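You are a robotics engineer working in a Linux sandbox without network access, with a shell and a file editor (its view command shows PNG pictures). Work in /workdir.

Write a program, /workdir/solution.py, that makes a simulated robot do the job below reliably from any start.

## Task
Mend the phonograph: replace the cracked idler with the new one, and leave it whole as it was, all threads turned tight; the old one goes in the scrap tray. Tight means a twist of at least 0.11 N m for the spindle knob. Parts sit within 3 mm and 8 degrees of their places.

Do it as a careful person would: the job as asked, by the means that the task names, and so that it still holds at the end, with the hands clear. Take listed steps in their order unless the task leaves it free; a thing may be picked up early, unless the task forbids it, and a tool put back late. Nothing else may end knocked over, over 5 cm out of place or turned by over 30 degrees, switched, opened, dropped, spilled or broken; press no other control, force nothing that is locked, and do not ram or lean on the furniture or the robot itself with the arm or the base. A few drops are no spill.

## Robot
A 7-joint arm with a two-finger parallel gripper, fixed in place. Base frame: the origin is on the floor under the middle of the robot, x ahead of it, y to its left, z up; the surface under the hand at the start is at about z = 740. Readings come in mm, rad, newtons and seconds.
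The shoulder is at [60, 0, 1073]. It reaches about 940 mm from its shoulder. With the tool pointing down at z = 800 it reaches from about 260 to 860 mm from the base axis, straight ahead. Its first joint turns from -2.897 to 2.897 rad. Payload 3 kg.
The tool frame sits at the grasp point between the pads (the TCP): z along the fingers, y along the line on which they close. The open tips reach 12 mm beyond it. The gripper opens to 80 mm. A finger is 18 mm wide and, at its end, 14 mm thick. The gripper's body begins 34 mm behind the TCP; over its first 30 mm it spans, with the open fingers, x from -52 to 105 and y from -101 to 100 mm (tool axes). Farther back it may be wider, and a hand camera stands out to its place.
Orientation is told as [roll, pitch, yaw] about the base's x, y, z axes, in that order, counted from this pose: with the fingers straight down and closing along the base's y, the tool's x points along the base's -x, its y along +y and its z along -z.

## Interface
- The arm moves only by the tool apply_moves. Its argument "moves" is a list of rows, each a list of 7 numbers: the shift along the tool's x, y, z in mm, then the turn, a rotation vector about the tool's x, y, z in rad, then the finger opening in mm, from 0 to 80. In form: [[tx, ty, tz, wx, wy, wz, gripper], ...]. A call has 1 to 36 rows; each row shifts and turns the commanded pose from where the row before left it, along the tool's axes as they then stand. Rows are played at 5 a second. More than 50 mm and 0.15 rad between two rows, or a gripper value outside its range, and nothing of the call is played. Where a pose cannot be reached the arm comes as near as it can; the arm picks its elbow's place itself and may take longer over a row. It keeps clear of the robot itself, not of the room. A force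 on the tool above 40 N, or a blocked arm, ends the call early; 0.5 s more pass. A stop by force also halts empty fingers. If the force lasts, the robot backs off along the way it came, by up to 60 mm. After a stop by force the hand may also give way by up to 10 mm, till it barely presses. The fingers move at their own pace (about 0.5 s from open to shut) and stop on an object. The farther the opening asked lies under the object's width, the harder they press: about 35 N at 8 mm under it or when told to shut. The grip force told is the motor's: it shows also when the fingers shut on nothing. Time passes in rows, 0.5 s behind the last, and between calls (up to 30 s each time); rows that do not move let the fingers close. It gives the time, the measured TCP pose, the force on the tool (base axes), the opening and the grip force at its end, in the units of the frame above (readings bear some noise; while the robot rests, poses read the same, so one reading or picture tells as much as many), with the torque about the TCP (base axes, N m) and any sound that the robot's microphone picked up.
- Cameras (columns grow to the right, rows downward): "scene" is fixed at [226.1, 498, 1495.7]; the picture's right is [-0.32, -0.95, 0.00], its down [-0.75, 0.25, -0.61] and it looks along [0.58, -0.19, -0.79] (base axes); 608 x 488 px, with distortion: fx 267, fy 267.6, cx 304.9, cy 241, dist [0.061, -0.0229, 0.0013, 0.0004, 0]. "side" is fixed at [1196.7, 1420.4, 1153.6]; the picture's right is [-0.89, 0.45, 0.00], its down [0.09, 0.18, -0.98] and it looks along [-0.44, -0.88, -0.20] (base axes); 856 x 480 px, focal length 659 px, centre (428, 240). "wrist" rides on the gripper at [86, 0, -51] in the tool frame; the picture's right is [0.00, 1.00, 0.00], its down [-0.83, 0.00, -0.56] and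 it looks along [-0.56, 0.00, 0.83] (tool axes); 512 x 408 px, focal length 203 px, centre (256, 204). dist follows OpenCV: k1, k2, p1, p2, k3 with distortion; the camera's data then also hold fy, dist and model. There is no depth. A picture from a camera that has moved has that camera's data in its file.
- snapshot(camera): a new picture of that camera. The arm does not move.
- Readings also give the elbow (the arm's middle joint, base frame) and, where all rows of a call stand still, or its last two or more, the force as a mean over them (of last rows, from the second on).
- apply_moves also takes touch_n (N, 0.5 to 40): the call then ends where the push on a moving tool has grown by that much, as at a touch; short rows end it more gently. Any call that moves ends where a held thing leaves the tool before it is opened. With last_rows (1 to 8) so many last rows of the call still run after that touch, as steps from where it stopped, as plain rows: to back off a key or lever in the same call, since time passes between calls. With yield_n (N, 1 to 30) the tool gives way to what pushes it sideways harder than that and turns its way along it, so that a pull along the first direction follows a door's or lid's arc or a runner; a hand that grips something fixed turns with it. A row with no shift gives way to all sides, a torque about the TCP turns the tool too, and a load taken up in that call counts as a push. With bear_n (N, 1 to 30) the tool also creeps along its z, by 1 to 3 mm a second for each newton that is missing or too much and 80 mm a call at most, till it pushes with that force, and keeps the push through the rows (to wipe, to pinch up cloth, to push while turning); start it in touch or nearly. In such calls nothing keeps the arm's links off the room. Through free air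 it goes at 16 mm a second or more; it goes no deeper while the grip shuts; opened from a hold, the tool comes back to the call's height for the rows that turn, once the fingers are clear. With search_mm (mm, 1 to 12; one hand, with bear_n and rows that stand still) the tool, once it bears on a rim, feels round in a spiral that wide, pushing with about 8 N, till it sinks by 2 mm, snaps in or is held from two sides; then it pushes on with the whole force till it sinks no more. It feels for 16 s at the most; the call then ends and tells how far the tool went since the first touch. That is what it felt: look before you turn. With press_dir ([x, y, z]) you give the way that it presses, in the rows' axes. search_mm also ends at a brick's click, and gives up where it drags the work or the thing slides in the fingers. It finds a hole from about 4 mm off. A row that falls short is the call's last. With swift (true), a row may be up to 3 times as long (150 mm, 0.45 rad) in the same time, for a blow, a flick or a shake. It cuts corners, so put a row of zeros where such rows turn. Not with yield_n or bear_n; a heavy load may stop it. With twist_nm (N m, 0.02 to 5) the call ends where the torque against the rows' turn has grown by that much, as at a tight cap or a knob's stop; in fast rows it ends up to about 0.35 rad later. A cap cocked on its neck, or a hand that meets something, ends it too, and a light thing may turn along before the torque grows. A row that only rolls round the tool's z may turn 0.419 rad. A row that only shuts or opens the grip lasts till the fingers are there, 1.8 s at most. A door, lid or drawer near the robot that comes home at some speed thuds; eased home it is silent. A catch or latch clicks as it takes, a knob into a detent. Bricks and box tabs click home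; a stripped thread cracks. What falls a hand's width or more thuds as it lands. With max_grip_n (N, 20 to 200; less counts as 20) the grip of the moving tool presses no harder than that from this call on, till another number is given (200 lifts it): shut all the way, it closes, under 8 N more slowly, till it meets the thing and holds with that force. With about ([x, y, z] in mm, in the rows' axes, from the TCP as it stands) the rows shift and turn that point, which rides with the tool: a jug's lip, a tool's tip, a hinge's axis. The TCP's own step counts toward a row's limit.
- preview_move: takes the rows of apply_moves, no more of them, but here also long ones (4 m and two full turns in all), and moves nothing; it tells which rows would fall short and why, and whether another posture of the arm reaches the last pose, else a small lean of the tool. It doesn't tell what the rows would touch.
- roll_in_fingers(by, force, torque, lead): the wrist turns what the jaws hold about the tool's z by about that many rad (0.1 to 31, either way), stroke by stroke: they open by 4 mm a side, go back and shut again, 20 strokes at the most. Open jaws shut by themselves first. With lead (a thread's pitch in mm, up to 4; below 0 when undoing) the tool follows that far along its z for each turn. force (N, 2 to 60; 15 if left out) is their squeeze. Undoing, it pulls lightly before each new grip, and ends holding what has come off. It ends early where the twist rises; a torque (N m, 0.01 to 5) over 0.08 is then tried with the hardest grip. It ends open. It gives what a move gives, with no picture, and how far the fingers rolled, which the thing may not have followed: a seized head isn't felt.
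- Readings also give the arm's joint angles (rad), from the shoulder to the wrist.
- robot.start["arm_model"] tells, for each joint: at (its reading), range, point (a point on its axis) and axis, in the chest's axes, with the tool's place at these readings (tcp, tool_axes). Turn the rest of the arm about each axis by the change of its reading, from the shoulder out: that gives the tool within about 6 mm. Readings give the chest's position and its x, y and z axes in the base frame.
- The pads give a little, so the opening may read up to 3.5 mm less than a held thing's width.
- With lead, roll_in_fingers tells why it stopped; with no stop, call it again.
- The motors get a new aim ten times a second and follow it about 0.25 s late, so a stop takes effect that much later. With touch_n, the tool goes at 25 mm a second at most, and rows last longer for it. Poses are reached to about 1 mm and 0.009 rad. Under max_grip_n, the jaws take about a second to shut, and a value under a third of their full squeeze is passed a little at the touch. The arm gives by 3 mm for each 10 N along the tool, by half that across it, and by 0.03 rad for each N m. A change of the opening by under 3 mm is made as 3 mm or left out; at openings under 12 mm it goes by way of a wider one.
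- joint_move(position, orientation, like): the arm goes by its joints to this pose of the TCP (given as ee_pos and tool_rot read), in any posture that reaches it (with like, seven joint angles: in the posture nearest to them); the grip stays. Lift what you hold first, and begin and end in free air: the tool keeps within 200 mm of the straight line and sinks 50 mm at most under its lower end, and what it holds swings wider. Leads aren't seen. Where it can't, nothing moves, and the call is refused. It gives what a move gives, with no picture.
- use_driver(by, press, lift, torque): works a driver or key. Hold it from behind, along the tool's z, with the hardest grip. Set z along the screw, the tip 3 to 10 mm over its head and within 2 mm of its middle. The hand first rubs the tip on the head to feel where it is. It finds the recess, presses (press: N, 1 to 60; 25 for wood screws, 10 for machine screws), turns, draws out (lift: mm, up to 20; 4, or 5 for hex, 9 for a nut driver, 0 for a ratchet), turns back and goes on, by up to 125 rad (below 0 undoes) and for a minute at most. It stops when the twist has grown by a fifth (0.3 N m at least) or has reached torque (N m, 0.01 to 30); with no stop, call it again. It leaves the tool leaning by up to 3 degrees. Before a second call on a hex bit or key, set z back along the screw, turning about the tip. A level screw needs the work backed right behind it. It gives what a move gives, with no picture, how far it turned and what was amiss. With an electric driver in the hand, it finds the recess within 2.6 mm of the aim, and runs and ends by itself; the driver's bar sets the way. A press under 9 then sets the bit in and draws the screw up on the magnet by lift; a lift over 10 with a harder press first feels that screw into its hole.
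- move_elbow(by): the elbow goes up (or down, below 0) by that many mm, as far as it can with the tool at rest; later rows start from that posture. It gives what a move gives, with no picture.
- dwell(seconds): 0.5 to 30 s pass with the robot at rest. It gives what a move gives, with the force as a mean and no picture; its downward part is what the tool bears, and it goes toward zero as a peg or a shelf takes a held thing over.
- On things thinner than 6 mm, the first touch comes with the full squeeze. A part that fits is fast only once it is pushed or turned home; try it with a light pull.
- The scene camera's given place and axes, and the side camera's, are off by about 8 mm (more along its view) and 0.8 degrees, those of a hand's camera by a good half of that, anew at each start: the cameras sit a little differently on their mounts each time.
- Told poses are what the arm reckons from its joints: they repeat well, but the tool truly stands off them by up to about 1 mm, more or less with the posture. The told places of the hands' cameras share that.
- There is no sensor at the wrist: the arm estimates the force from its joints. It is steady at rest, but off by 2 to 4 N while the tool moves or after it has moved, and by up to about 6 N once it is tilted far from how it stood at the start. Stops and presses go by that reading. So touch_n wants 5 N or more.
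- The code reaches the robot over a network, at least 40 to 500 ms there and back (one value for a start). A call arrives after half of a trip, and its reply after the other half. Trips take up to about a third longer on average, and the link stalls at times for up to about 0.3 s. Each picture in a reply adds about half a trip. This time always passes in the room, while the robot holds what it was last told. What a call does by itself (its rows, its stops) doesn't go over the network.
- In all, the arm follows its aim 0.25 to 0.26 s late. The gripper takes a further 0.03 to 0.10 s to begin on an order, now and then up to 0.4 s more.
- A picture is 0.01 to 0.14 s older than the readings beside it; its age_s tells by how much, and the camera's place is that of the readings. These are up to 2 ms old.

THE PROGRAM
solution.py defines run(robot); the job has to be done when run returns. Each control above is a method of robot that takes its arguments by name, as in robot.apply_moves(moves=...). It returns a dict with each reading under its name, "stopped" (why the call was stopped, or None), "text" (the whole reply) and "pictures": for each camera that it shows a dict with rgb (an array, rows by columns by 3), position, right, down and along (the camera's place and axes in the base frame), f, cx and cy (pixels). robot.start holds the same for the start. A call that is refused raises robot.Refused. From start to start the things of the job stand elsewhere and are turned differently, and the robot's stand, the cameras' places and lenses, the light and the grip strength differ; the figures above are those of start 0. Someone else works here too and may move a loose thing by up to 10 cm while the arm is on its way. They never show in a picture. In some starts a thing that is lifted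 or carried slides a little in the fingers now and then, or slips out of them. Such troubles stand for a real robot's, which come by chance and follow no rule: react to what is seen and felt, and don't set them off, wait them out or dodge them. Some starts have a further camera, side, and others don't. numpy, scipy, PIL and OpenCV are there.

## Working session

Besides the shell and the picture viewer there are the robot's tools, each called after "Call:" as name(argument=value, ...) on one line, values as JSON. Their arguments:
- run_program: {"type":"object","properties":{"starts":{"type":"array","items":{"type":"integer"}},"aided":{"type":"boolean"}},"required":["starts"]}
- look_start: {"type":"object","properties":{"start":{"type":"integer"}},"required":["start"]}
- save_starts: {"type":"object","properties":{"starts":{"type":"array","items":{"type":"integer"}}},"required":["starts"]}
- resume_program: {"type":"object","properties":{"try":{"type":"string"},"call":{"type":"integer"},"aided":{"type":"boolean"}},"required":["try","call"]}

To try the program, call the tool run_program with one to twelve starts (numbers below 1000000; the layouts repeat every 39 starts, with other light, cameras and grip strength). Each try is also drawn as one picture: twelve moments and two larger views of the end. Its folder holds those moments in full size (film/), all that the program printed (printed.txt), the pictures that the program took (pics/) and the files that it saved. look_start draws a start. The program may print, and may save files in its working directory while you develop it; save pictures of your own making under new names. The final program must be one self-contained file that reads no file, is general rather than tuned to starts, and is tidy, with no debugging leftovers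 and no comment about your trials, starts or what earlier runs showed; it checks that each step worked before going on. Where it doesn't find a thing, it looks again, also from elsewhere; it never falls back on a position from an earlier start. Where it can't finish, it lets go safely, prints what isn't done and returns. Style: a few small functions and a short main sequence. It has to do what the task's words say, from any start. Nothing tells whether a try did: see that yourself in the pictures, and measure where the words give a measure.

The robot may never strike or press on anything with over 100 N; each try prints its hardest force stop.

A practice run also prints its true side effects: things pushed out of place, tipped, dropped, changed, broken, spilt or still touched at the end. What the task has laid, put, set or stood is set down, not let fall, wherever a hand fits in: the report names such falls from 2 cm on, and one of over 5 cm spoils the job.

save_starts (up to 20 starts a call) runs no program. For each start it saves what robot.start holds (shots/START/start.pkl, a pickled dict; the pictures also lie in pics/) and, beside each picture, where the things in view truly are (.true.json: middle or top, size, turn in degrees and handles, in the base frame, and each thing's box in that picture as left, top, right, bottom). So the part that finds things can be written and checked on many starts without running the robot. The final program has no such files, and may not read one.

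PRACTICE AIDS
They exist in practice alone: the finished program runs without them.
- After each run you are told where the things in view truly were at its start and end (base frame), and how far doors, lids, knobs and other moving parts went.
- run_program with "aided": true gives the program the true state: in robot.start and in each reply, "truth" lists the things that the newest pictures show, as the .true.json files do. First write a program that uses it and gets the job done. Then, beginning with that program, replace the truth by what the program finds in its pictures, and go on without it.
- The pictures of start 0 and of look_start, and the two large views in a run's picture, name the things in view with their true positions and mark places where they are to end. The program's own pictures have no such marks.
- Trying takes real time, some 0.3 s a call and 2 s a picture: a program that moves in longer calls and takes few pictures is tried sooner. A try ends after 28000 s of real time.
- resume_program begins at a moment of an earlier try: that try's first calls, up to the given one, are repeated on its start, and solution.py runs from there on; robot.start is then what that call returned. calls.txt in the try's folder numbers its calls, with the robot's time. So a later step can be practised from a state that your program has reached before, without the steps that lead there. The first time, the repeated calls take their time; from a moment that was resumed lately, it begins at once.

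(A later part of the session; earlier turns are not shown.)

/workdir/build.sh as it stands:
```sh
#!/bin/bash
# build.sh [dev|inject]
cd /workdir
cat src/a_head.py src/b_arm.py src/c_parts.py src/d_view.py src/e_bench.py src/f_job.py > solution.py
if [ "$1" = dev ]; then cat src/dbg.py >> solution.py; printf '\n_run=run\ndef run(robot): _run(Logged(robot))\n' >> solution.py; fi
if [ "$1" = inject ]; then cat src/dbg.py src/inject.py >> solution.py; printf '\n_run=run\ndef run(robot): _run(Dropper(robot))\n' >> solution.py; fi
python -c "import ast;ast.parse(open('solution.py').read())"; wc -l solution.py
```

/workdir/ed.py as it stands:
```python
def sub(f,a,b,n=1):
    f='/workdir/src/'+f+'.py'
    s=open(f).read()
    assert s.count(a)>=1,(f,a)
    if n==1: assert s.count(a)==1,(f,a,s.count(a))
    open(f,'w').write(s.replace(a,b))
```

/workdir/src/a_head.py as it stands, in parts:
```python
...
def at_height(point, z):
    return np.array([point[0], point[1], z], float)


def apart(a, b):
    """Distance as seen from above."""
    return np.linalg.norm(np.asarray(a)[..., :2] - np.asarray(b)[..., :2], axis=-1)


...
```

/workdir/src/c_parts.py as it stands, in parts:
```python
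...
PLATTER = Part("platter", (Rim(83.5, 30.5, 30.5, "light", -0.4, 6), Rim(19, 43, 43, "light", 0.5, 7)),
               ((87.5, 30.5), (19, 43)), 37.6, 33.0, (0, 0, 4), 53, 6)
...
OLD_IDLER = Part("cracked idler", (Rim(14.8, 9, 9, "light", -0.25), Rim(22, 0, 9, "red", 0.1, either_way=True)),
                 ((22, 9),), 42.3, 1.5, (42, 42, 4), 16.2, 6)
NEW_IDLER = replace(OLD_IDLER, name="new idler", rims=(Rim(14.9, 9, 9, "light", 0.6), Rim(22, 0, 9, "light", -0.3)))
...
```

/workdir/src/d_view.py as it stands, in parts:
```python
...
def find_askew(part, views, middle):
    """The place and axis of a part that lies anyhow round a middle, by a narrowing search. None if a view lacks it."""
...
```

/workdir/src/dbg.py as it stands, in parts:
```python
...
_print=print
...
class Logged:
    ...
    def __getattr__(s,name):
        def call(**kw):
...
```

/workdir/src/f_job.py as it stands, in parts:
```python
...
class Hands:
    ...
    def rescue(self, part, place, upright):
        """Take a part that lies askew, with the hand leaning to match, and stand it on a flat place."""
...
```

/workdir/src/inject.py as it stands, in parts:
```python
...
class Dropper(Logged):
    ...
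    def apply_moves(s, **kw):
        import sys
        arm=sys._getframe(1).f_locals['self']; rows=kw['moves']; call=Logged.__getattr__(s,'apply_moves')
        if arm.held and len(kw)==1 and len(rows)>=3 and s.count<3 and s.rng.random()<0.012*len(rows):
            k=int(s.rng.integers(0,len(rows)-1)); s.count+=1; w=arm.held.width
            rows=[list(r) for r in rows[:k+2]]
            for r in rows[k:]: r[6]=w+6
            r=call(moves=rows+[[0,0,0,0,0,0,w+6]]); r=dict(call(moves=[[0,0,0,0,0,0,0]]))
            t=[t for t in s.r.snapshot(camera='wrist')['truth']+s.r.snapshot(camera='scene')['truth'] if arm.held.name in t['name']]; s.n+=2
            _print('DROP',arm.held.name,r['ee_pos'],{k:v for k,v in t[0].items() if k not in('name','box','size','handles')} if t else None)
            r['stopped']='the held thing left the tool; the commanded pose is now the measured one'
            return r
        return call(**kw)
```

```bash
cd /workdir && python - <<'E'
from ed import sub
sub('f_job',"""            flat = len(places) == 2 and apart(*places) < 4
            askew = None if flat else find_askew(part, pair, at_height(self.arm.aim, bench.origin[2]))
            if askew:
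                return self.rescue(part, *askew)
""","""            flat = len(places) == 2 and apart(*places) < 4
            if not flat and len(part.rims) > 1:     # one rim alone does not tell a tilt
                askew = find_askew(part, pair, at_height(self.arm.aim, bench.origin[2]))
                if askew:
                    return self.rescue(part, *askew)
""")
E
sed -i 's/if arm.held and len(kw)==1 and len(rows)>=3 and s.count<3 and s.rng.random()<0.012\*len(rows):/if arm.held and len(arm.held.rims)>1 and len(kw)==1 and len(rows)>=2 and s.count<3 and s.rng.random()<0.03*len(rows):/' src/inject.py
./build.sh inject; awk 'length>120' src/[a-f]_*.py; cat src/dbg.py; cat lg.sh tr.py; ls runs | tail -20
```

```text
1036 solution.py
        """The cost, TCP and yaw of the best way to hold a part at a place with this lean; upright is the part's axis."""
# ---- development logging (not part of the final program)
import pickle as _pk
_log=open('log.txt','w',buffering=1)
_print=print
def note(*a): _print(*a,file=_log)
def print(*a): note(*a); _print(*a)
class Logged:
    def __init__(s, robot):
        s.r=robot; s.start=robot.start; s.Refused=robot.Refused; s.n=0; s.last=robot.start; s.truth={}
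        s.note(robot.start)
    def note(s,r):
        for t in r.get('truth') or []: s.truth[t['name']]=t
    def __getattr__(s,name):
        def call(**kw):
            import sys
            r=getattr(s.r,name)(**kw); s.n+=1; s.note(r)
            f=sys._getframe(1); st=[]
            while f and f.f_code.co_name!='run' and len(st)<7: st.append(f.f_code.co_name); f=f.f_back
            tag='/'.join(x for x in st[::-1] if x not in('play',))
            if name=='snapshot':
                _pk.dump(dict(pic=r['pictures'][kw['camera']],ee=s.last['ee_pos'],rot=s.last['tool_rot'],w=s.last['grip_width'],truth=r.get('truth'),tag=tag),open('v%03d.pkl'%s.n,'wb'))
                note(s.n,tag,'snapshot'); return r
            s.last=l=r
            f=sys._getframe(1); me=f.f_locals.get('self'); err=(np.array(l['ee_pos'])-me.aim).round(1).tolist() if hasattr(me,'aim') else ''
            known=('clock','ee_pos','tool_rot','wrist_force','moment','grip_width','finger_force','joint a','elbow','joints allow','chest','mean force')
            o={k:v for k,v in kw.items() if k not in('moves','press_dir')}
            note(s.n,tag,o or '','t',l['clock'],'p',l['ee_pos'],'e',err,'r',l['tool_rot'],'F',l.get('mean force',l['wrist_force']),'Mz',l['moment'][2],'w',l['grip_width'],l['finger_force'],'q',[round(l['joint angles'][i],2) for i in(2,6)],'el',int(l['elbow'][2]),[x.replace('the force on the tool changed by as much as was asked; the commanded pose now lies on the row\'s line, as far along as the tool got','TOUCH') for x in l['text'].split('\n') if not x.startswith(known) and name!='move_elbow'] or '')
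            return r
        return call
#!/bin/bash
# lg.sh dir from to : compact log
sed -n "${2:-1},${3:-999}p" $(ls runs/$1/log.txt runs/$1/printed.txt 2>/dev/null | head -1) | sed -E "s/persist\///; s/'stops so far: [0-9]+',? ?//; s/ r \[[^,]*, ([^,]*), ([^]]*)\]/ l\1 y\2/; s/ Mz [^ ]*//; s/ q \[[^]]*\]//; s/\{'touch_n': 6.0\}//; s/stopped in row [0-9]+: //; s/, /,/g; s/\[\]//; s/ +/ /g; s/^([0-9]+) .*\/([^\/ ]*\/[^\/ ]*\/[^\/ ]*) /\1 \2 /" | cut -c1-${4:-200}
import pickle,glob,sys
# tr.py rundir : true places at each snapshot, only changes
last={}
for f in sorted(glob.glob(f'/workdir/runs/{sys.argv[1]}/v*.pkl')):
    d=pickle.load(open(f,'rb')); o=[]
    for t in d['truth'] or []:
        if 'centre' not in t or 'shirt' in t['name']: continue
        v=(tuple(int(x) for x in t['centre']),t['tilt'])
        l=last.get(t['name'])
        if l is None or max(abs(a-b) for a,b in zip(v[0],l[0]))>=2 or abs(v[1]-l[1])>3:
            if l is not None or len(sys.argv)>2: o.append(f"{t['name'].replace('phonograph ','')} {v[0]} y{t['yaw']:.0f}"+(f" TILT{v[1]}" if v[1] else ''))
            last[t['name']]=v
    if o: print(f[-7:-4],d['tag'].replace('persist/','')[:30],'|',' ; '.join(o))
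035_start1001
036_start1001
037_start1001
038_start1001
039_start1001
040_start1001
041_start1001
041_start1009
042_start1014
042_start1015
042_start1016
042_start1017
042_start1018
042_start1019
042_start1020
042_start1021
042_start1022
042_start1023
042_start1024
042_start1025
```

```bash
cd /workdir && python - <<'E'
from ed import sub
sub('e_bench','''"""The cost, TCP and yaw of the best way to hold a part at a place with this lean; upright is the part's axis."""''','''"""The cost, TCP and yaw of the best way to hold a part at a place with this lean; upright is its axis."""''')
E
./build.sh dev
```

```text
1019 solution.py
```

Call:
run_program(starts=[1017,1019], aided=true)

```text
start 1017: the program ran to its end; ended at 460 s after 239 calls; force stops 0; side effects: none; picture: runs/043_start1017/film.png
truly, at the start (base frame, mm): phonograph case middle [731.0, 181.0, 797.0], turned 94.0 degrees; new idler middle [767.0, 385.0, 753.0], turned 90.0 degrees; phonograph platter middle [729.0, 141.0, 814.0], turned 94.0 degrees; spindle knob middle [729.0, 141.0, 844.0], turned 94.0 degrees; scrap tray top [697.0, 505.0, 753.0], turned 90.0 degrees; phonograph leaflet middle [472.0, 175.0, 873.0], turned 90.0 degrees
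truly, at the end (base frame, mm): phonograph case middle [731.0, 181.0, 797.0], turned 94.0 degrees; new idler middle [767.0, 186.0, 797.0], turned -69.0 degrees; phonograph platter middle [730.0, 141.0, 814.0], turned 94.0 degrees; spindle knob middle [729.0, 141.0, 844.0], turned -29.0 degrees; cracked idler middle [696.0, 504.0, 757.0], turned -70.0 degrees; scrap tray top [697.0, 505.0, 753.0], turned 90.0 degrees; project board middle [737.0, 175.0, 744.0], turned 90.0 degrees; phonograph leaflet middle [472.0, 175.0, 873.0], turned 90.0 degrees; scrap tray middle [697.0, 505.0, 761.0], turned 90.0 degrees; red t-shirt middle [514.0, -86.0, 626.0], its own corners (two of the hem, then the upper outer ends) [[582.0, -84.0, 597.0], [523.0, -88.0, 596.0], [481.0, 12.0, 596.0], [568.0, -161.0, 596.0]], the middle of its top edge [413.0, -76.0, 597.0], 20% lying open
The phonograph is mended.

start 1019: the program ran to its end; ended at 469 s after 255 calls; force stops 0; side effects: none; picture: runs/043_start1019/film.png
truly, at the start (base frame, mm): phonograph case middle [621.0, 240.0, 797.0], turned 85.0 degrees; new idler middle [667.0, 435.0, 753.0], turned 90.0 degrees; phonograph platter middle [613.0, 200.0, 814.0], turned 85.0 degrees; spindle knob middle [613.0, 200.0, 844.0], turned 85.0 degrees; scrap tray top [597.0, 555.0, 753.0], turned 90.0 degrees; phonograph leaflet middle [372.0, 225.0, 873.0], turned 90.0 degrees; project board middle [637.0, 225.0, 744.0], turned 90.0 degrees
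truly, at the end (base frame, mm): phonograph case middle [621.0, 240.0, 797.0], turned 84.0 degrees; new idler middle [657.0, 238.0, 797.0], turned 57.0 degrees; phonograph platter middle [612.0, 201.0, 814.0], turned 85.0 degrees; spindle knob middle [612.0, 201.0, 844.0], turned -26.0 degrees; cracked idler middle [597.0, 554.0, 757.0], turned -139.0 degrees; scrap tray top [597.0, 555.0, 753.0], turned 90.0 degrees; project board middle [637.0, 225.0, 744.0], turned 90.0 degrees; phonograph leaflet middle [372.0, 225.0, 873.0], turned 90.0 degrees; scrap tray middle [597.0, 555.0, 761.0], turned 90.0 degrees
the new idler slipped out of the fingers; trying again
The phonograph is mended.
```

```bash
cd /workdir && ./build.sh inject; python tr.py 043_start1019; grep -n slipped runs/043_start1019/log.txt
```

```text
1036 solution.py
084 put_aside/take/approach/inspec | spindle knob (614, 31, 757) y2
098 put_aside/take/approach/inspec | platter (698, -60, 770) y85
110 scrap/take/approach/inspect/lo | idler cap (662, 153, 794) y74
118 scrap/look | cracked idler (595, 555, 863) y113
124 scrap/look | cracked idler (597, 554, 757) y-139
159 put_on/confirm/inspect/look | new idler (658, 238, 797) y58
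175 press_on/confirm/inspect/look | idler cap (659, 238, 808) y89
191 put_on/confirm/inspect/look | platter (613, 201, 814) y85
208 screw_on/confirm/inspect/look | spindle knob (612, 200, 850) y-139
135:the new idler slipped out of the fingers; trying again
```

Call:
run_program(starts=[112,113,114,115,116,117,118,119], aided=true)

```text
start 112: the program ran to its end; ended at 450 s after 283 calls; force stops 0; side effects: none; picture: runs/044_start112/film.png
truly, at the start (base frame, mm): phonograph case middle [667.0, 190.0, 797.0], turned 97.0 degrees; new idler middle [717.0, 385.0, 753.0], turned 90.0 degrees; phonograph platter middle [667.0, 149.0, 814.0], turned 97.0 degrees; spindle knob middle [667.0, 149.0, 844.0], turned 97.0 degrees; scrap tray top [647.0, 505.0, 753.0], turned 90.0 degrees; phonograph leaflet middle [422.0, 175.0, 873.0], turned 90.0 degrees
truly, at the end (base frame, mm): phonograph case middle [666.0, 189.0, 797.0], turned 96.0 degrees; new idler middle [703.0, 195.0, 797.0], turned -179.0 degrees; phonograph platter middle [666.0, 150.0, 814.0], turned 96.0 degrees; spindle knob middle [666.0, 149.0, 844.0], turned -26.0 degrees; cracked idler middle [645.0, 506.0, 757.0], turned 119.0 degrees; scrap tray top [647.0, 505.0, 753.0], turned 90.0 degrees; project board middle [687.0, 175.0, 744.0], turned 90.0 degrees; phonograph leaflet middle [422.0, 175.0, 873.0], turned 90.0 degrees; scrap tray middle [647.0, 505.0, 761.0], turned 90.0 degrees
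DROP platter [700.9, -15.9, 904.4] {'centre': [708.0, -50.0, 770.0], 'yaw': 96.0, 'tilt': 0, 'foot_top_z': [749.0, 792.0]}
the platter slipped out of the fingers; trying again
DROP platter [707.4, -50.9, 857.3] {'centre': [709.0, -50.0, 770.0], 'yaw': 96.0, 'tilt': 0, 'foot_top_z': [749.0, 792.0]}
the platter slipped out of the fingers; trying again
The phonograph is mended.

start 113: the program ran to its end; ended at 639 s after 301 calls; force stops 0; side effects: none; picture: runs/044_start113/film.png
truly, at the start (base frame, mm): phonograph case middle [718.0, 185.0, 797.0], turned 89.0 degrees; new idler middle [717.0, 385.0, 753.0], turned 90.0 degrees; phonograph platter middle [712.0, 146.0, 814.0], turned 89.0 degrees; spindle knob middle [712.0, 146.0, 844.0], turned 89.0 degrees; scrap tray top [647.0, 505.0, 753.0], turned 90.0 degrees; phonograph leaflet middle [422.0, 175.0, 873.0], turned 90.0 degrees; project board middle [687.0, 175.0, 744.0], turned 90.0 degrees
truly, at the end (base frame, mm): phonograph case middle [718.0, 186.0, 797.0], turned 89.0 degrees; new idler middle [755.0, 187.0, 797.0], turned -179.0 degrees; phonograph platter middle [712.0, 146.0, 814.0], turned 85.0 degrees; spindle knob middle [712.0, 146.0, 844.0], turned -32.0 degrees; cracked idler middle [646.0, 506.0, 757.0], turned -31.0 degrees; scrap tray top [647.0, 505.0, 753.0], turned 90.0 degrees; project board middle [687.0, 175.0, 744.0], turned 90.0 degrees; phonograph leaflet middle [422.0, 175.0, 873.0], turned 90.0 degrees; scrap tray middle [647.0, 505.0, 761.0], turned 90.0 degrees
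DROP cracked idler [716.5, 302.2, 871.9] {'centre': [731.0, 257.0, 793.0], 'yaw': 93.0, 'tilt': 0, 'foot_top_z': [789.0, 798.0]}
the cracked idler slipped out of the fingers; trying again
DROP cracked idler [730.9, 253.8, 876.8] {'centre': [731.0, 257.0, 793.0], 'yaw': 93.0, 'tilt': 0, 'foot_top_z': [789.0, 798.0]}
the cracked idler slipped out of the fingers; trying again
DROP new idler [716.5, 385.8, 825.3] {'centre': [717.0, 386.0, 753.0], 'yaw': 90.0, 'tilt': 0, 'foot_top_z': [749.0, 758.0]}
the new idler slipped out of the fingers; trying again
The phonograph is mended.

start 114: the program ran to its end; ended at 601 s after 315 calls; force stops 0; side effects: none; picture: runs/044_start114/film.png
truly, at the start (base frame, mm): phonograph case middle [714.0, 90.0, 797.0], turned 90.0 degrees; new idler middle [717.0, 285.0, 753.0], turned 90.0 degrees; phonograph platter middle [709.0, 49.0, 814.0], turned 90.0 degrees; spindle knob middle [709.0, 50.0, 844.0], turned 90.0 degrees; scrap tray top [647.0, 405.0, 753.0], turned 90.0 degrees; phonograph leaflet middle [422.0, 75.0, 873.0], turned 90.0 degrees; project board middle [687.0, 75.0, 744.0], turned 90.0 degrees
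truly, at the end (base frame, mm): phonograph case middle [714.0, 89.0, 797.0], turned 90.0 degrees; new idler middle [750.0, 92.0, 797.0], turned 176.0 degrees; phonograph platter middle [709.0, 50.0, 814.0], turned 166.0 degrees; spindle knob middle [709.0, 49.0, 844.0], turned -31.0 degrees; cracked idler middle [646.0, 406.0, 757.0], turned -33.0 degrees; scrap tray top [647.0, 405.0, 753.0], turned 90.0 degrees; project board middle [687.0, 75.0, 744.0], turned 90.0 degrees; phonograph leaflet middle [422.0, 75.0, 873.0], turned 90.0 degrees; scrap tray middle [647.0, 405.0, 761.0], turned 90.0 degrees
DROP platter [709.9, 49.9, 872.0] {'centre': [710.0, 50.0, 814.0], 'yaw': 90.0, 'tilt': 0, 'foot_top_z': [793.0, 836.0]}
the platter slipped out of the fingers; trying again
DROP platter [739.2, -240.3, 904.6] {'centre': [732.0, -191.0, 779.0], 'yaw': 91.0, 'tilt': 5, 'foot_top_z': [747.0, 810.0]}
the platter slipped out of the fingers; trying again
DROP cracked idler [704.9, 225.4, 871.6] {'centre': [720.0, 154.0, 793.0], 'yaw': -79.0, 'tilt': 180, 'foot_top_z': [789.0, 798.0]}
the cracked idler slipped out of the fingers; trying again
The phonograph is mended.

start 115: the program ran to its end; ended at 485 s after 300 calls; force stops 0; side effects: none; picture: runs/044_start115/film.png
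truly, at the start (base frame, mm): phonograph case middle [637.0, 125.0, 797.0], turned 90.0 degrees; new idler middle [667.0, 335.0, 753.0], turned 90.0 degrees; phonograph platter middle [632.0, 85.0, 814.0], turned 90.0 degrees; spindle knob middle [632.0, 85.0, 844.0], turned 90.0 degrees; scrap tray top [597.0, 455.0, 753.0], turned 90.0 degrees; phonograph leaflet middle [372.0, 125.0, 873.0], turned 90.0 degrees; scrap tray middle [597.0, 455.0, 761.0], turned 90.0 degrees
truly, at the end (base frame, mm): phonograph case middle [637.0, 125.0, 797.0], turned 90.0 degrees; new idler middle [674.0, 127.0, 797.0], turned 171.0 degrees; phonograph platter middle [631.0, 86.0, 814.0], turned 80.0 degrees; spindle knob middle [631.0, 85.0, 844.0], turned -31.0 degrees; cracked idler middle [597.0, 455.0, 757.0], turned 72.0 degrees; scrap tray top [597.0, 455.0, 753.0], turned 90.0 degrees; project board middle [637.0, 125.0, 744.0], turned 90.0 degrees; phonograph leaflet middle [372.0, 125.0, 873.0], turned 90.0 degrees; scrap tray middle [597.0, 455.0, 761.0], turned 90.0 degrees
DROP platter [631.8, 85.7, 902.1] {'centre': [632.0, 85.0, 814.0], 'yaw': 90.0, 'tilt': 0, 'foot_top_z': [793.0, 836.0]}
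the platter slipped out of the fingers; trying again
DROP cracked idler [595.8, 455.3, 848.2] {'centre': [596.0, 457.0, 757.0], 'yaw': 143.0, 'tilt': 0, 'foot_top_z': [753.0, 762.0]}
the cracked idler slipped out of the fingers; trying again
DROP cracked idler [596.8, 455.7, 799.4] {'centre': [596.0, 456.0, 757.0], 'yaw': 142.0, 'tilt': 0, 'foot_top_z': [753.0, 762.0]}
the cracked idler slipped out of the fingers; trying again
The phonograph is mended.

start 116: the program ran to its end; ended at 586 s after 301 calls; force stops 0; side effects: none; picture: runs/044_start116/film.png
truly, at the start (base frame, mm): phonograph case middle [637.0, 125.0, 797.0], turned 90.0 degrees; new idler middle [667.0, 335.0, 753.0], turned 90.0 degrees; phonograph platter middle [632.0, 85.0, 814.0], turned 90.0 degrees; spindle knob middle [632.0, 85.0, 844.0], turned 90.0 degrees; scrap tray top [597.0, 455.0, 753.0], turned 90.0 degrees; phonograph leaflet middle [372.0, 125.0, 873.0], turned 90.0 degrees; project board middle [637.0, 125.0, 744.0], turned 90.0 degrees
truly, at the end (base frame, mm): phonograph case middle [636.0, 125.0, 797.0], turned 90.0 degrees; new idler middle [672.0, 127.0, 797.0], turned 171.0 degrees; phonograph platter middle [630.0, 86.0, 814.0], turned -172.0 degrees; spindle knob middle [630.0, 85.0, 844.0], turned -33.0 degrees; cracked idler middle [596.0, 454.0, 757.0], turned -132.0 degrees; scrap tray top [597.0, 455.0, 753.0], turned 90.0 degrees; project board middle [637.0, 125.0, 744.0], turned 90.0 degrees; phonograph leaflet middle [372.0, 125.0, 873.0], turned 90.0 degrees; scrap tray middle [597.0, 455.0, 761.0], turned 90.0 degrees
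DROP platter [631.2, 84.8, 883.8] {'centre': [632.0, 84.0, 814.0], 'yaw': 90.0, 'tilt': 0, 'foot_top_z': [793.0, 836.0]}
the platter slipped out of the fingers; trying again
DROP platter [680.9, -121.1, 905.9] {'centre': [672.0, -87.0, 792.0], 'yaw': 90.0, 'tilt': 15, 'foot_top_z': [749.0, 835.0]}
the platter slipped out of the fingers; trying again
DROP platter [687.8, -155.4, 912.3] {'centre': [692.0, -123.0, 778.0], 'yaw': 153.0, 'tilt': 5, 'foot_top_z': [748.0, 808.0]}
the platter slipped out of the fingers; trying again
The phonograph is mended.

start 117: the program ran to its end; ended at 560 s after 329 calls; force stops 0; side effects: none; picture: runs/044_start117/film.png
truly, at the start (base frame, mm): phonograph case middle [630.0, 284.0, 797.0], turned 94.0 degrees; new idler middle [667.0, 485.0, 753.0], turned 90.0 degrees; phonograph platter middle [628.0, 244.0, 814.0], turned 94.0 degrees; spindle knob middle [628.0, 244.0, 844.0], turned 94.0 degrees; scrap tray top [597.0, 605.0, 753.0], turned 90.0 degrees; phonograph leaflet middle [372.0, 275.0, 873.0], turned 90.0 degrees
truly, at the end (base frame, mm): phonograph case middle [630.0, 284.0, 797.0], turned 94.0 degrees; new idler middle [667.0, 288.0, 797.0], turned -178.0 degrees; phonograph platter middle [628.0, 244.0, 814.0], turned 95.0 degrees; spindle knob middle [628.0, 243.0, 844.0], turned -20.0 degrees; cracked idler middle [596.0, 605.0, 757.0], turned 173.0 degrees; scrap tray top [597.0, 605.0, 753.0], turned 90.0 degrees; project board middle [637.0, 275.0, 744.0], turned 90.0 degrees; phonograph leaflet middle [372.0, 275.0, 873.0], turned 90.0 degrees; scrap tray middle [597.0, 605.0, 761.0], turned 90.0 degrees
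DROP cracked idler [602.7, 557.1, 884.4] {'centre': [613.0, 493.0, 753.0], 'yaw': 114.0, 'tilt': 180, 'foot_top_z': [749.0, 758.0]}
the cracked idler slipped out of the fingers; trying again
DROP cracked idler [605.7, 531.6, 830.8] {'centre': [608.0, 525.0, 753.0], 'yaw': -173.0, 'tilt': 180, 'foot_top_z': [749.0, 758.0]}
the cracked idler slipped out of the fingers; trying again
DROP cracked idler [604.1, 542.4, 811.7] {'centre': [607.0, 532.0, 765.0], 'yaw': -162.0, 'tilt': 144, 'foot_top_z': [745.0, 786.0]}
the cracked idler slipped out of the fingers; trying again
the cracked idler slipped out of the fingers; trying again
The phonograph is mended.

start 118: the program ran to its end; ended at 603 s after 343 calls; force stops 0; side effects: none; picture: runs/044_start118/film.png
truly, at the start (base frame, mm): phonograph case middle [661.0, 275.0, 797.0], turned 92.0 degrees; new idler middle [667.0, 485.0, 753.0], turned 90.0 degrees; phonograph platter middle [657.0, 235.0, 814.0], turned 92.0 degrees; spindle knob middle [657.0, 235.0, 844.0], turned 92.0 degrees; scrap tray top [597.0, 605.0, 753.0], turned 90.0 degrees; phonograph leaflet middle [372.0, 275.0, 873.0], turned 90.0 degrees
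truly, at the end (base frame, mm): phonograph case middle [659.0, 275.0, 797.0], turned 91.0 degrees; new idler middle [697.0, 278.0, 797.0], turned 176.0 degrees; phonograph platter middle [655.0, 235.0, 814.0], turned 93.0 degrees; spindle knob middle [655.0, 235.0, 844.0], turned -25.0 degrees; cracked idler middle [597.0, 606.0, 757.0], turned -62.0 degrees; scrap tray top [597.0, 605.0, 753.0], turned 90.0 degrees; project board middle [637.0, 275.0, 744.0], turned 90.0 degrees; phonograph leaflet middle [372.0, 275.0, 873.0], turned 90.0 degrees; scrap tray middle [597.0, 605.0, 761.0], turned 90.0 degrees; red t-shirt middle [414.0, 14.0, 626.0], its own corners (two of the hem, then the upper outer ends) [[482.0, 16.0, 597.0], [423.0, 12.0, 596.0], [381.0, 112.0, 596.0], [468.0, -61.0, 596.0]], the middle of its top edge [313.0, 24.0, 597.0], 20% lying open
DROP cracked idler [696.1, 278.5, 832.2] {'centre': [697.0, 278.0, 797.0], 'yaw': 92.0, 'tilt': 0, 'foot_top_z': [793.0, 802.0]}
the cracked idler slipped out of the fingers; trying again
the cracked idler slipped out of the fingers; trying again
DROP cracked idler [591.8, 570.1, 830.0] {'centre': [594.0, 565.0, 770.0], 'yaw': -46.0, 'tilt': 37, 'foot_top_z': [748.0, 792.0]}
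the cracked idler slipped out of the fingers; trying again
DROP cracked idler [597.3, 494.7, 860.3] {'centre': [594.0, 534.0, 766.0], 'yaw': -41.0, 'tilt': 38, 'foot_top_z': [743.0, 789.0]}
the cracked idler slipped out of the fingers; trying again
The phonograph is mended.

start 119: the program ran to its end; ended at 523 s after 291 calls; force stops 0; side effects: none; picture: runs/044_start119/film.png
truly, at the start (base frame, mm): phonograph case middle [661.0, 134.0, 797.0], turned 87.0 degrees; new idler middle [667.0, 335.0, 753.0], turned 90.0 degrees; phonograph platter middle [654.0, 95.0, 814.0], turned 87.0 degrees; spindle knob middle [654.0, 95.0, 844.0], turned 87.0 degrees; scrap tray top [597.0, 455.0, 753.0], turned 90.0 degrees; phonograph leaflet middle [372.0, 125.0, 873.0], turned 90.0 degrees; project board middle [637.0, 125.0, 744.0], turned 90.0 degrees
truly, at the end (base frame, mm): phonograph case middle [660.0, 134.0, 797.0], turned 87.0 degrees; new idler middle [698.0, 134.0, 797.0], turned 176.0 degrees; phonograph platter middle [654.0, 94.0, 814.0], turned 87.0 degrees; spindle knob middle [653.0, 94.0, 844.0], turned -48.0 degrees; cracked idler middle [595.0, 457.0, 757.0], turned 41.0 degrees; scrap tray top [597.0, 455.0, 753.0], turned 90.0 degrees; project board middle [637.0, 125.0, 744.0], turned 90.0 degrees; phonograph leaflet middle [372.0, 125.0, 873.0], turned 90.0 degrees; scrap tray middle [597.0, 455.0, 761.0], turned 90.0 degrees
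DROP platter [654.7, 94.7, 877.5] {'centre': [654.0, 95.0, 814.0], 'yaw': 87.0, 'tilt': 0, 'foot_top_z': [793.0, 836.0]}
the platter slipped out of the fingers; trying again
DROP platter [653.9, 94.3, 890.1] {'centre': [654.0, 95.0, 814.0], 'yaw': 87.0, 'tilt': 0, 'foot_top_z': [793.0, 836.0]}
the platter slipped out of the fingers; trying again
DROP cracked idler [697.2, 133.8, 833.1] {'centre': [697.0, 134.0, 797.0], 'yaw': 87.0, 'tilt': 0, 'foot_top_z': [793.0, 802.0]}
the cracked idler slipped out of the fingers; trying again
The phonograph is mended.
```

```bash
cd /workdir && for s in 114 116 117 118; do echo == $s; grep -n -E "DROP|trying|rescue" runs/044_start$s/log.txt | sed -E "s/persist\///; s/ r \[[^]]*\]//; s/ q \[.*//" | cut -c1-190; done
```

```text
== 114
83:the platter slipped out of the fingers; trying again
105:the platter slipped out of the fingers; trying again
115:117 seek/rescue/travel/pass_over/move/apply_moves  t 230.7 p [733.2, -191.7, 831.5] e  F [-1.0, -1.4, -1.9] Mz 0.09 w 47.5 0.1
116:118 take/approach/seek/rescue/travel/pass_over/raise_elbow {'by': 100} t 232.0 p [733.0, -192.5, 832.3] e [0.1, 0.0, 0.6] F [0.3, 0.2, -0.6] Mz 0.1 w 47.5 0.1
117:119 seek/rescue/grip/lower/feel/apply_moves {'touch_n': 6.0} t 233.9 p [732.9, -193.0, 813.5] e  F [-2.3, -0.6, 1.0] Mz 0.1 w 47.5 0.0
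118:120 seek/rescue/grip/lower/feel/apply_moves {'touch_n': 6.0} t 235.5 p [732.9, -192.9, 801.9] e  F [-1.8, -0.7, 0.9] Mz 0.13 w 47.5 0.0
119:121 seek/rescue/grip/grip/stay/apply_moves  t 237.3 p [732.8, -192.9, 801.8] e  F [-1.89, -0.69, 0.98] Mz 0.13 w 37.7 33.6
120:122 approach/seek/rescue/lift/pull/apply_moves  t 238.6 p [732.1, -192.8, 817.7] e  F [-0.6, -2.3, -3.0] Mz 0.13 w 37.7 34.0
122:124 rescue/park/set_down/pass_over/move/apply_moves  t 243.1 p [739.0, -240.6, 843.4] e  F [-0.7, 0.2, -3.8] Mz 0.07 w 37.7 34.0
123:125 approach/seek/rescue/park/set_down/pass_over/raise_elbow {'by': 100} t 244.3 p [739.1, -240.3, 843.5] e [-0.0, 0.3, -0.1] F [-0.6, -0.4, -3.7] Mz 0.06 w 37.7 34.0
124:126 rescue/park/set_down/lower/move/apply_moves  t 245.6 p [739.0, -240.5, 807.7] e  F [0.5, -1.1, -2.0] Mz 0.18 w 37.7 34.0
125:127 rescue/park/set_down/lower/feel/apply_moves {'touch_n': 6.0} t 247.6 p [739.3, -240.7, 794.0] e  F [1.1, -1.7, -1.8] Mz 0.13 w 37.7 34.0
162:the cracked idler slipped out of the fingers; trying again
== 116
82:the platter slipped out of the fingers; trying again
104:the platter slipped out of the fingers; trying again
114:116 seek/rescue/travel/pass_over/move/apply_moves  t 230.7 p [672.3, -92.7, 850.1] e  F [-0.7, -0.7, 0.7] Mz -0.05 w 47.2 0.0
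115:117 take/approach/seek/rescue/travel/pass_over/raise_elbow {'by': 100} t 231.9 p [672.4, -92.9, 850.4] e [0.4, 0.2, -0.3] F [-0.7, -0.6, 0.9] Mz -0.06 w 47.2 0.0
116:118 seek/rescue/travel/lower/feel/apply_moves {'touch_n': 6.0} t 233.1 p [672.0, -93.5, 845.5] e  F [1.1, 0.1, 2.5] Mz -0.02 w 47.2 0.1
117:119 seek/rescue/grip/lower/feel/apply_moves {'touch_n': 6.0} t 235.0 p [671.6, -92.8, 827.2] e  F [1.0, 0.2, 2.3] Mz 0.14 w 47.2 0.0
118:120 seek/rescue/grip/lower/feel/apply_moves {'touch_n': 6.0} t 236.7 p [671.1, -93.5, 816.0] e  F [-0.5, 1.4, 0.4] Mz 0.11 w 47.2 0.1
119:121 seek/rescue/grip/grip/stay/apply_moves  t 237.9 p [671.1, -93.5, 816.1] e  F [0.37, 1.1, 0.36] Mz 0.06 w 36.0 29.1
120:122 approach/seek/rescue/lift/pull/apply_moves  t 239.2 p [670.9, -93.0, 831.9] e  F [-1.0, -0.9, -0.4] Mz -0.18 w 36.0 29.0
122:124 rescue/park/set_down/pass_over/move/apply_moves  t 244.7 p [687.8, -155.5, 912.3] e  F [0.4, 0.7, 1.5] Mz -0.08 w 43.9 0.0
123:125 rescue/park/set_down/pass_over/move/apply_moves  t 246.0 p [687.8, -155.4, 912.3] e  F [0.43, 0.66, 1.67] Mz -0.08 w 0.0 22.3
124:the platter slipped out of the fingers; trying again
134:137 seek/rescue/travel/pass_over/move/apply_moves  t 274.1 p [693.2, -124.1, 831.5] e  F [-0.3, -1.3, 0.9] Mz 0.06 w 47.5 0.0
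135:138 take/approach/seek/rescue/travel/pass_over/raise_elbow {'by': 100} t 275.2 p [693.0, -124.4, 831.6] e [-0.5, -0.2, -0.3] F [-0.7, -0.8, 0.6] Mz 0.08 w 47.5 0.1
136:139 seek/rescue/grip/lower/feel/apply_moves {'touch_n': 6.0} t 277.1 p [693.4, -124.0, 814.4] e  F [-0.2, 1.3, 0.2] Mz -0.01 w 47.5 0.0
137:140 seek/rescue/grip/lower/feel/apply_moves {'touch_n': 6.0} t 278.7 p [693.8, -124.2, 802.3] e  F [-1.7, 0.7, 0.6] Mz 0.06 w 47.5 0.0
138:141 seek/rescue/grip/grip/stay/apply_moves  t 280.1 p [693.7, -124.2, 802.4] e  F [-1.83, 0.93, 0.66] Mz 0.05 w 36.7 29.5
139:142 approach/seek/rescue/lift/pull/apply_moves  t 281.4 p [693.2, -124.2, 818.0] e  F [-0.2, -0.1, -2.1] Mz -0.16 w 36.7 29.1
141:144 rescue/park/set_down/pass_over/move/apply_moves  t 284.8 p [696.7, -189.8, 843.3] e  F [-1.2, 1.6, -1.9] Mz -0.14 w 36.0 29.3
142:145 rescue/park/set_down/lower/move/apply_moves  t 286.1 p [697.2, -189.8, 807.6] e  F [-0.3, 0.8, -1.3] Mz 0.06 w 36.0 29.0
143:146 rescue/park/set_down/lower/feel/apply_moves {'touch_n': 6.0} t 288.1 p [696.5, -189.9, 794.6] e  F [-1.5, 1.0, -2.2] Mz 0.19 w 36.0 28.9
== 117
114:the cracked idler slipped out of the fingers; trying again
136:the cracked idler slipped out of the fingers; trying again
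157:the cracked idler slipped out of the fingers; trying again
168:171 seek/rescue/travel/pass_over/move/apply_moves  t 293.8 p [605.1, 532.7, 811.1] e  F [0.2, -0.6, 0.5] Mz 0.04 w 52.2 0.0
169:172 take/approach/seek/rescue/travel/pass_over/raise_elbow {'by': 100} t 294.7 p [604.9, 532.8, 811.1] e [-0.1, 0.1, 0.5] F [0.3, -0.7, 0.2] Mz 0.04 w 52.2 0.1
170:173 seek/rescue/grip/lower/move/apply_moves  t 295.5 p [604.6, 532.4, 798.3] e  F [0.1, 0.3, 1.1] Mz 0.03 w 52.2 0.2
171:174 seek/rescue/grip/lower/feel/apply_moves {'touch_n': 6.0} t 296.6 p [604.8, 532.9, 791.8] e  F [0.9, -0.2, -0.5] Mz 0.16 w 52.2 0.1
172:175 seek/rescue/grip/lower/feel/apply_moves {'touch_n': 6.0} t 298.0 p [604.8, 533.1, 780.3] e  F [0.0, -0.4, 1.6] Mz 0.14 w 52.2 0.0
173:176 seek/rescue/grip/grip/stay/apply_moves  t 299.5 p [604.8, 533.1, 780.4] e  F [-0.03, -0.76, 1.31] Mz 0.16 w 41.6 29.7
174:177 approach/seek/rescue/lift/pull/apply_moves  t 300.5 p [604.6, 532.7, 795.2] e  F [0.6, 0.3, 2.0] Mz 0.09 w 41.6 29.9
176:179 rescue/park/set_down/pass_over/move/apply_moves  t 308.8 p [581.3, 306.4, 912.3] e  F [0.3, -2.6, -1.4] Mz 0.02 w 41.6 29.9
177:180 approach/seek/rescue/park/set_down/pass_over/raise_elbow {'by': 100} t 309.7 p [581.2, 305.8, 913.0] e [0.1, -0.1, 0.3] F [-0.1, -4.4, -1.7] Mz -0.07 w 41.6 30.4
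178:181 rescue/park/set_down/lower/feel/apply_moves {'touch_n': 6.0} t 315.1 p [581.0, 304.5, 813.1] e  F [0.8, -2.2, 4.4] Mz 0.05 w 31.4 0.1
179:the cracked idler slipped out of the fingers; trying again
== 118
112:the cracked idler slipped out of the fingers; trying again
133:the cracked idler slipped out of the fingers; trying again
160:the cracked idler slipped out of the fingers; trying again
171:172 seek/rescue/travel/pass_over/move/apply_moves  t 301.4 p [592.9, 565.5, 813.9] e  F [1.5, 0.0, 0.0] Mz 0.16 w 52.1 0.1
172:173 take/approach/seek/rescue/travel/pass_over/raise_elbow {'by': 100} t 302.4 p [592.7, 565.8, 814.6] e [-0.0, 0.3, 0.4] F [1.4, -1.4, 0.6] Mz 0.09 w 52.1 0.1
173:174 seek/rescue/grip/lower/move/apply_moves  t 303.3 p [592.5, 565.3, 799.3] e  F [1.1, -0.6, -0.1] Mz -0.02 w 52.1 0.1
174:175 seek/rescue/grip/lower/feel/apply_moves {'touch_n': 6.0} t 304.4 p [592.5, 565.4, 796.1] e  F [1.1, -1.2, -1.7] Mz 0.0 w 52.1 0.1
175:176 seek/rescue/grip/lower/feel/apply_moves {'touch_n': 6.0} t 305.9 p [592.7, 565.8, 784.4] e  F [0.1, -2.6, 0.9] Mz -0.01 w 52.3 0.3
176:177 seek/rescue/grip/grip/stay/apply_moves  t 307.5 p [592.7, 565.9, 784.3] e  F [0.64, -2.18, 0.63] Mz -0.03 w 41.5 30.3
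177:178 approach/seek/rescue/lift/pull/apply_moves  t 308.5 p [592.3, 565.3, 799.7] e  F [0.2, -2.3, -2.6] Mz 0.04 w 41.5 30.1
179:180 rescue/park/set_down/pass_over/move/apply_moves  t 311.9 p [597.4, 494.4, 860.2] e  F [0.2, -1.2, -1.2] Mz -0.05 w 48.5 0.0
180:181 rescue/park/set_down/pass_over/move/apply_moves  t 313.0 p [597.3, 494.7, 860.3] e  F [0.26, -1.09, -1.08] Mz -0.05 w 0.0 21.2
181:the cracked idler slipped out of the fingers; trying again
192:194 seek/rescue/travel/pass_over/move/apply_moves  t 338.1 p [592.9, 534.8, 813.8] e  F [1.6, -1.5, 0.3] Mz -0.02 w 52.1 0.0
193:195 take/approach/seek/rescue/travel/pass_over/raise_elbow {'by': 100} t 339.1 p [592.8, 534.8, 813.9] e [-0.1, -0.1, -0.6] F [1.7, -1.1, 0.4] Mz -0.04 w 52.1 0.0
194:196 seek/rescue/travel/lower/move/apply_moves  t 340.0 p [593.0, 534.9, 808.7] e  F [0.9, -0.8, -2.2] Mz 0.05 w 52.1 0.1
195:197 seek/rescue/grip/lower/move/apply_moves  t 340.9 p [593.1, 535.3, 796.6] e  F [2.2, -0.8, -3.2] Mz 0.0 w 52.1 0.1
196:198 seek/rescue/grip/lower/feel/apply_moves {'touch_n': 6.0} t 342.2 p [592.7, 535.5, 789.6] e  F [1.2, 1.2, -0.3] Mz 0.1 w 52.1 0.0
197:199 seek/rescue/grip/lower/feel/apply_moves {'touch_n': 6.0} t 343.7 p [592.2, 534.8, 778.7] e  F [-0.2, -0.6, -0.6] Mz 0.19 w 52.1 0.1
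198:200 seek/rescue/grip/grip/stay/apply_moves  t 345.3 p [592.2, 534.8, 778.8] e  F [-0.3, -0.43, 0.1] Mz 0.19 w 41.5 30.2
199:201 approach/seek/rescue/lift/pull/apply_moves  t 346.4 p [592.1, 534.9, 794.8] e  F [1.0, -0.1, -2.7] Mz -0.04 w 41.5 29.6
201:203 rescue/park/set_down/pass_over/move/apply_moves  t 354.7 p [611.3, 296.5, 912.3] e  F [-0.9, -2.1, -1.3] Mz -0.1 w 41.5 30.3
202:204 approach/seek/rescue/park/set_down/pass_over/raise_elbow {'by': 100} t 355.7 p [611.4, 296.5, 912.4] e [-0.1, -0.5, 0.3] F [-1.1, -2.1, -1.4] Mz -0.14 w 41.5 30.4
203:205 rescue/park/set_down/lower/move/apply_moves  t 356.6 p [611.9, 296.0, 891.8] e  F [0.3, -2.5, -2.1] Mz -0.02 w 41.5 30.2
204:206 rescue/park/set_down/lower/feel/apply_moves {'touch_n': 6.0} t 361.4 p [611.0, 297.6, 804.9] e  F [0.7, 0.1, -1.7] Mz 0.07 w 41.5 30.3
```

```bash
cd /workdir && cp src/inject.py src/inject_random.py && cat > src/inject.py <<'E'
# ---- development only: let parts go a little beside their shaft, to exercise the recovery
class Dropper(Logged):
    def __init__(s, robot):
        super().__init__(robot); s.rng=np.random.default_rng(int(abs(robot.start['pictures']['wrist']['rgb'].astype(int).sum())%10**6)); s.done=set()
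    def apply_moves(s, **kw):
        import sys
        f=sys._getframe(1); arm=f.f_locals['self']; call=Logged.__getattr__(s,'apply_moves'); names=[]
        while f: names.append(f.f_code.co_name); f=f.f_back
        h=arm.held
        if h and h not in s.done and len(kw)==1 and h is OLD_IDLER and 'pass_over' in names and 'rise' not in names or \
           h and h not in s.done and h in (NEW_IDLER,PLATTER) and 'slip_on' in names and 'travel' not in names:
            s.done.add(h); w=h.width; a=s.rng.uniform(0,6.28); d=s.rng.uniform(3,14)
            r=call(moves=[[d*np.cos(a),d*np.sin(a),-3,0,0,0,0]])
            r=call(moves=[[0,0,0,0,0,0,w+8]]); r=call(moves=[[0,0,-15,0,0,0,w+8]]*2); r=dict(call(moves=[[0,0,0,0,0,0,0]]))
            t=[t for t in s.r.snapshot(camera='wrist')['truth']+s.r.snapshot(camera='scene')['truth'] if h.name in t['name']]; s.n+=2
            _print('DROP',h.name,round(d),r['ee_pos'],{k:v for k,v in t[0].items() if k not in('name','box','size','handles')} if t else None)
            r['stopped']='the held thing left the tool; the commanded pose is now the measured one'
            return r
        return call(**kw)
E
./build.sh inject
```

```text
1038 solution.py
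```

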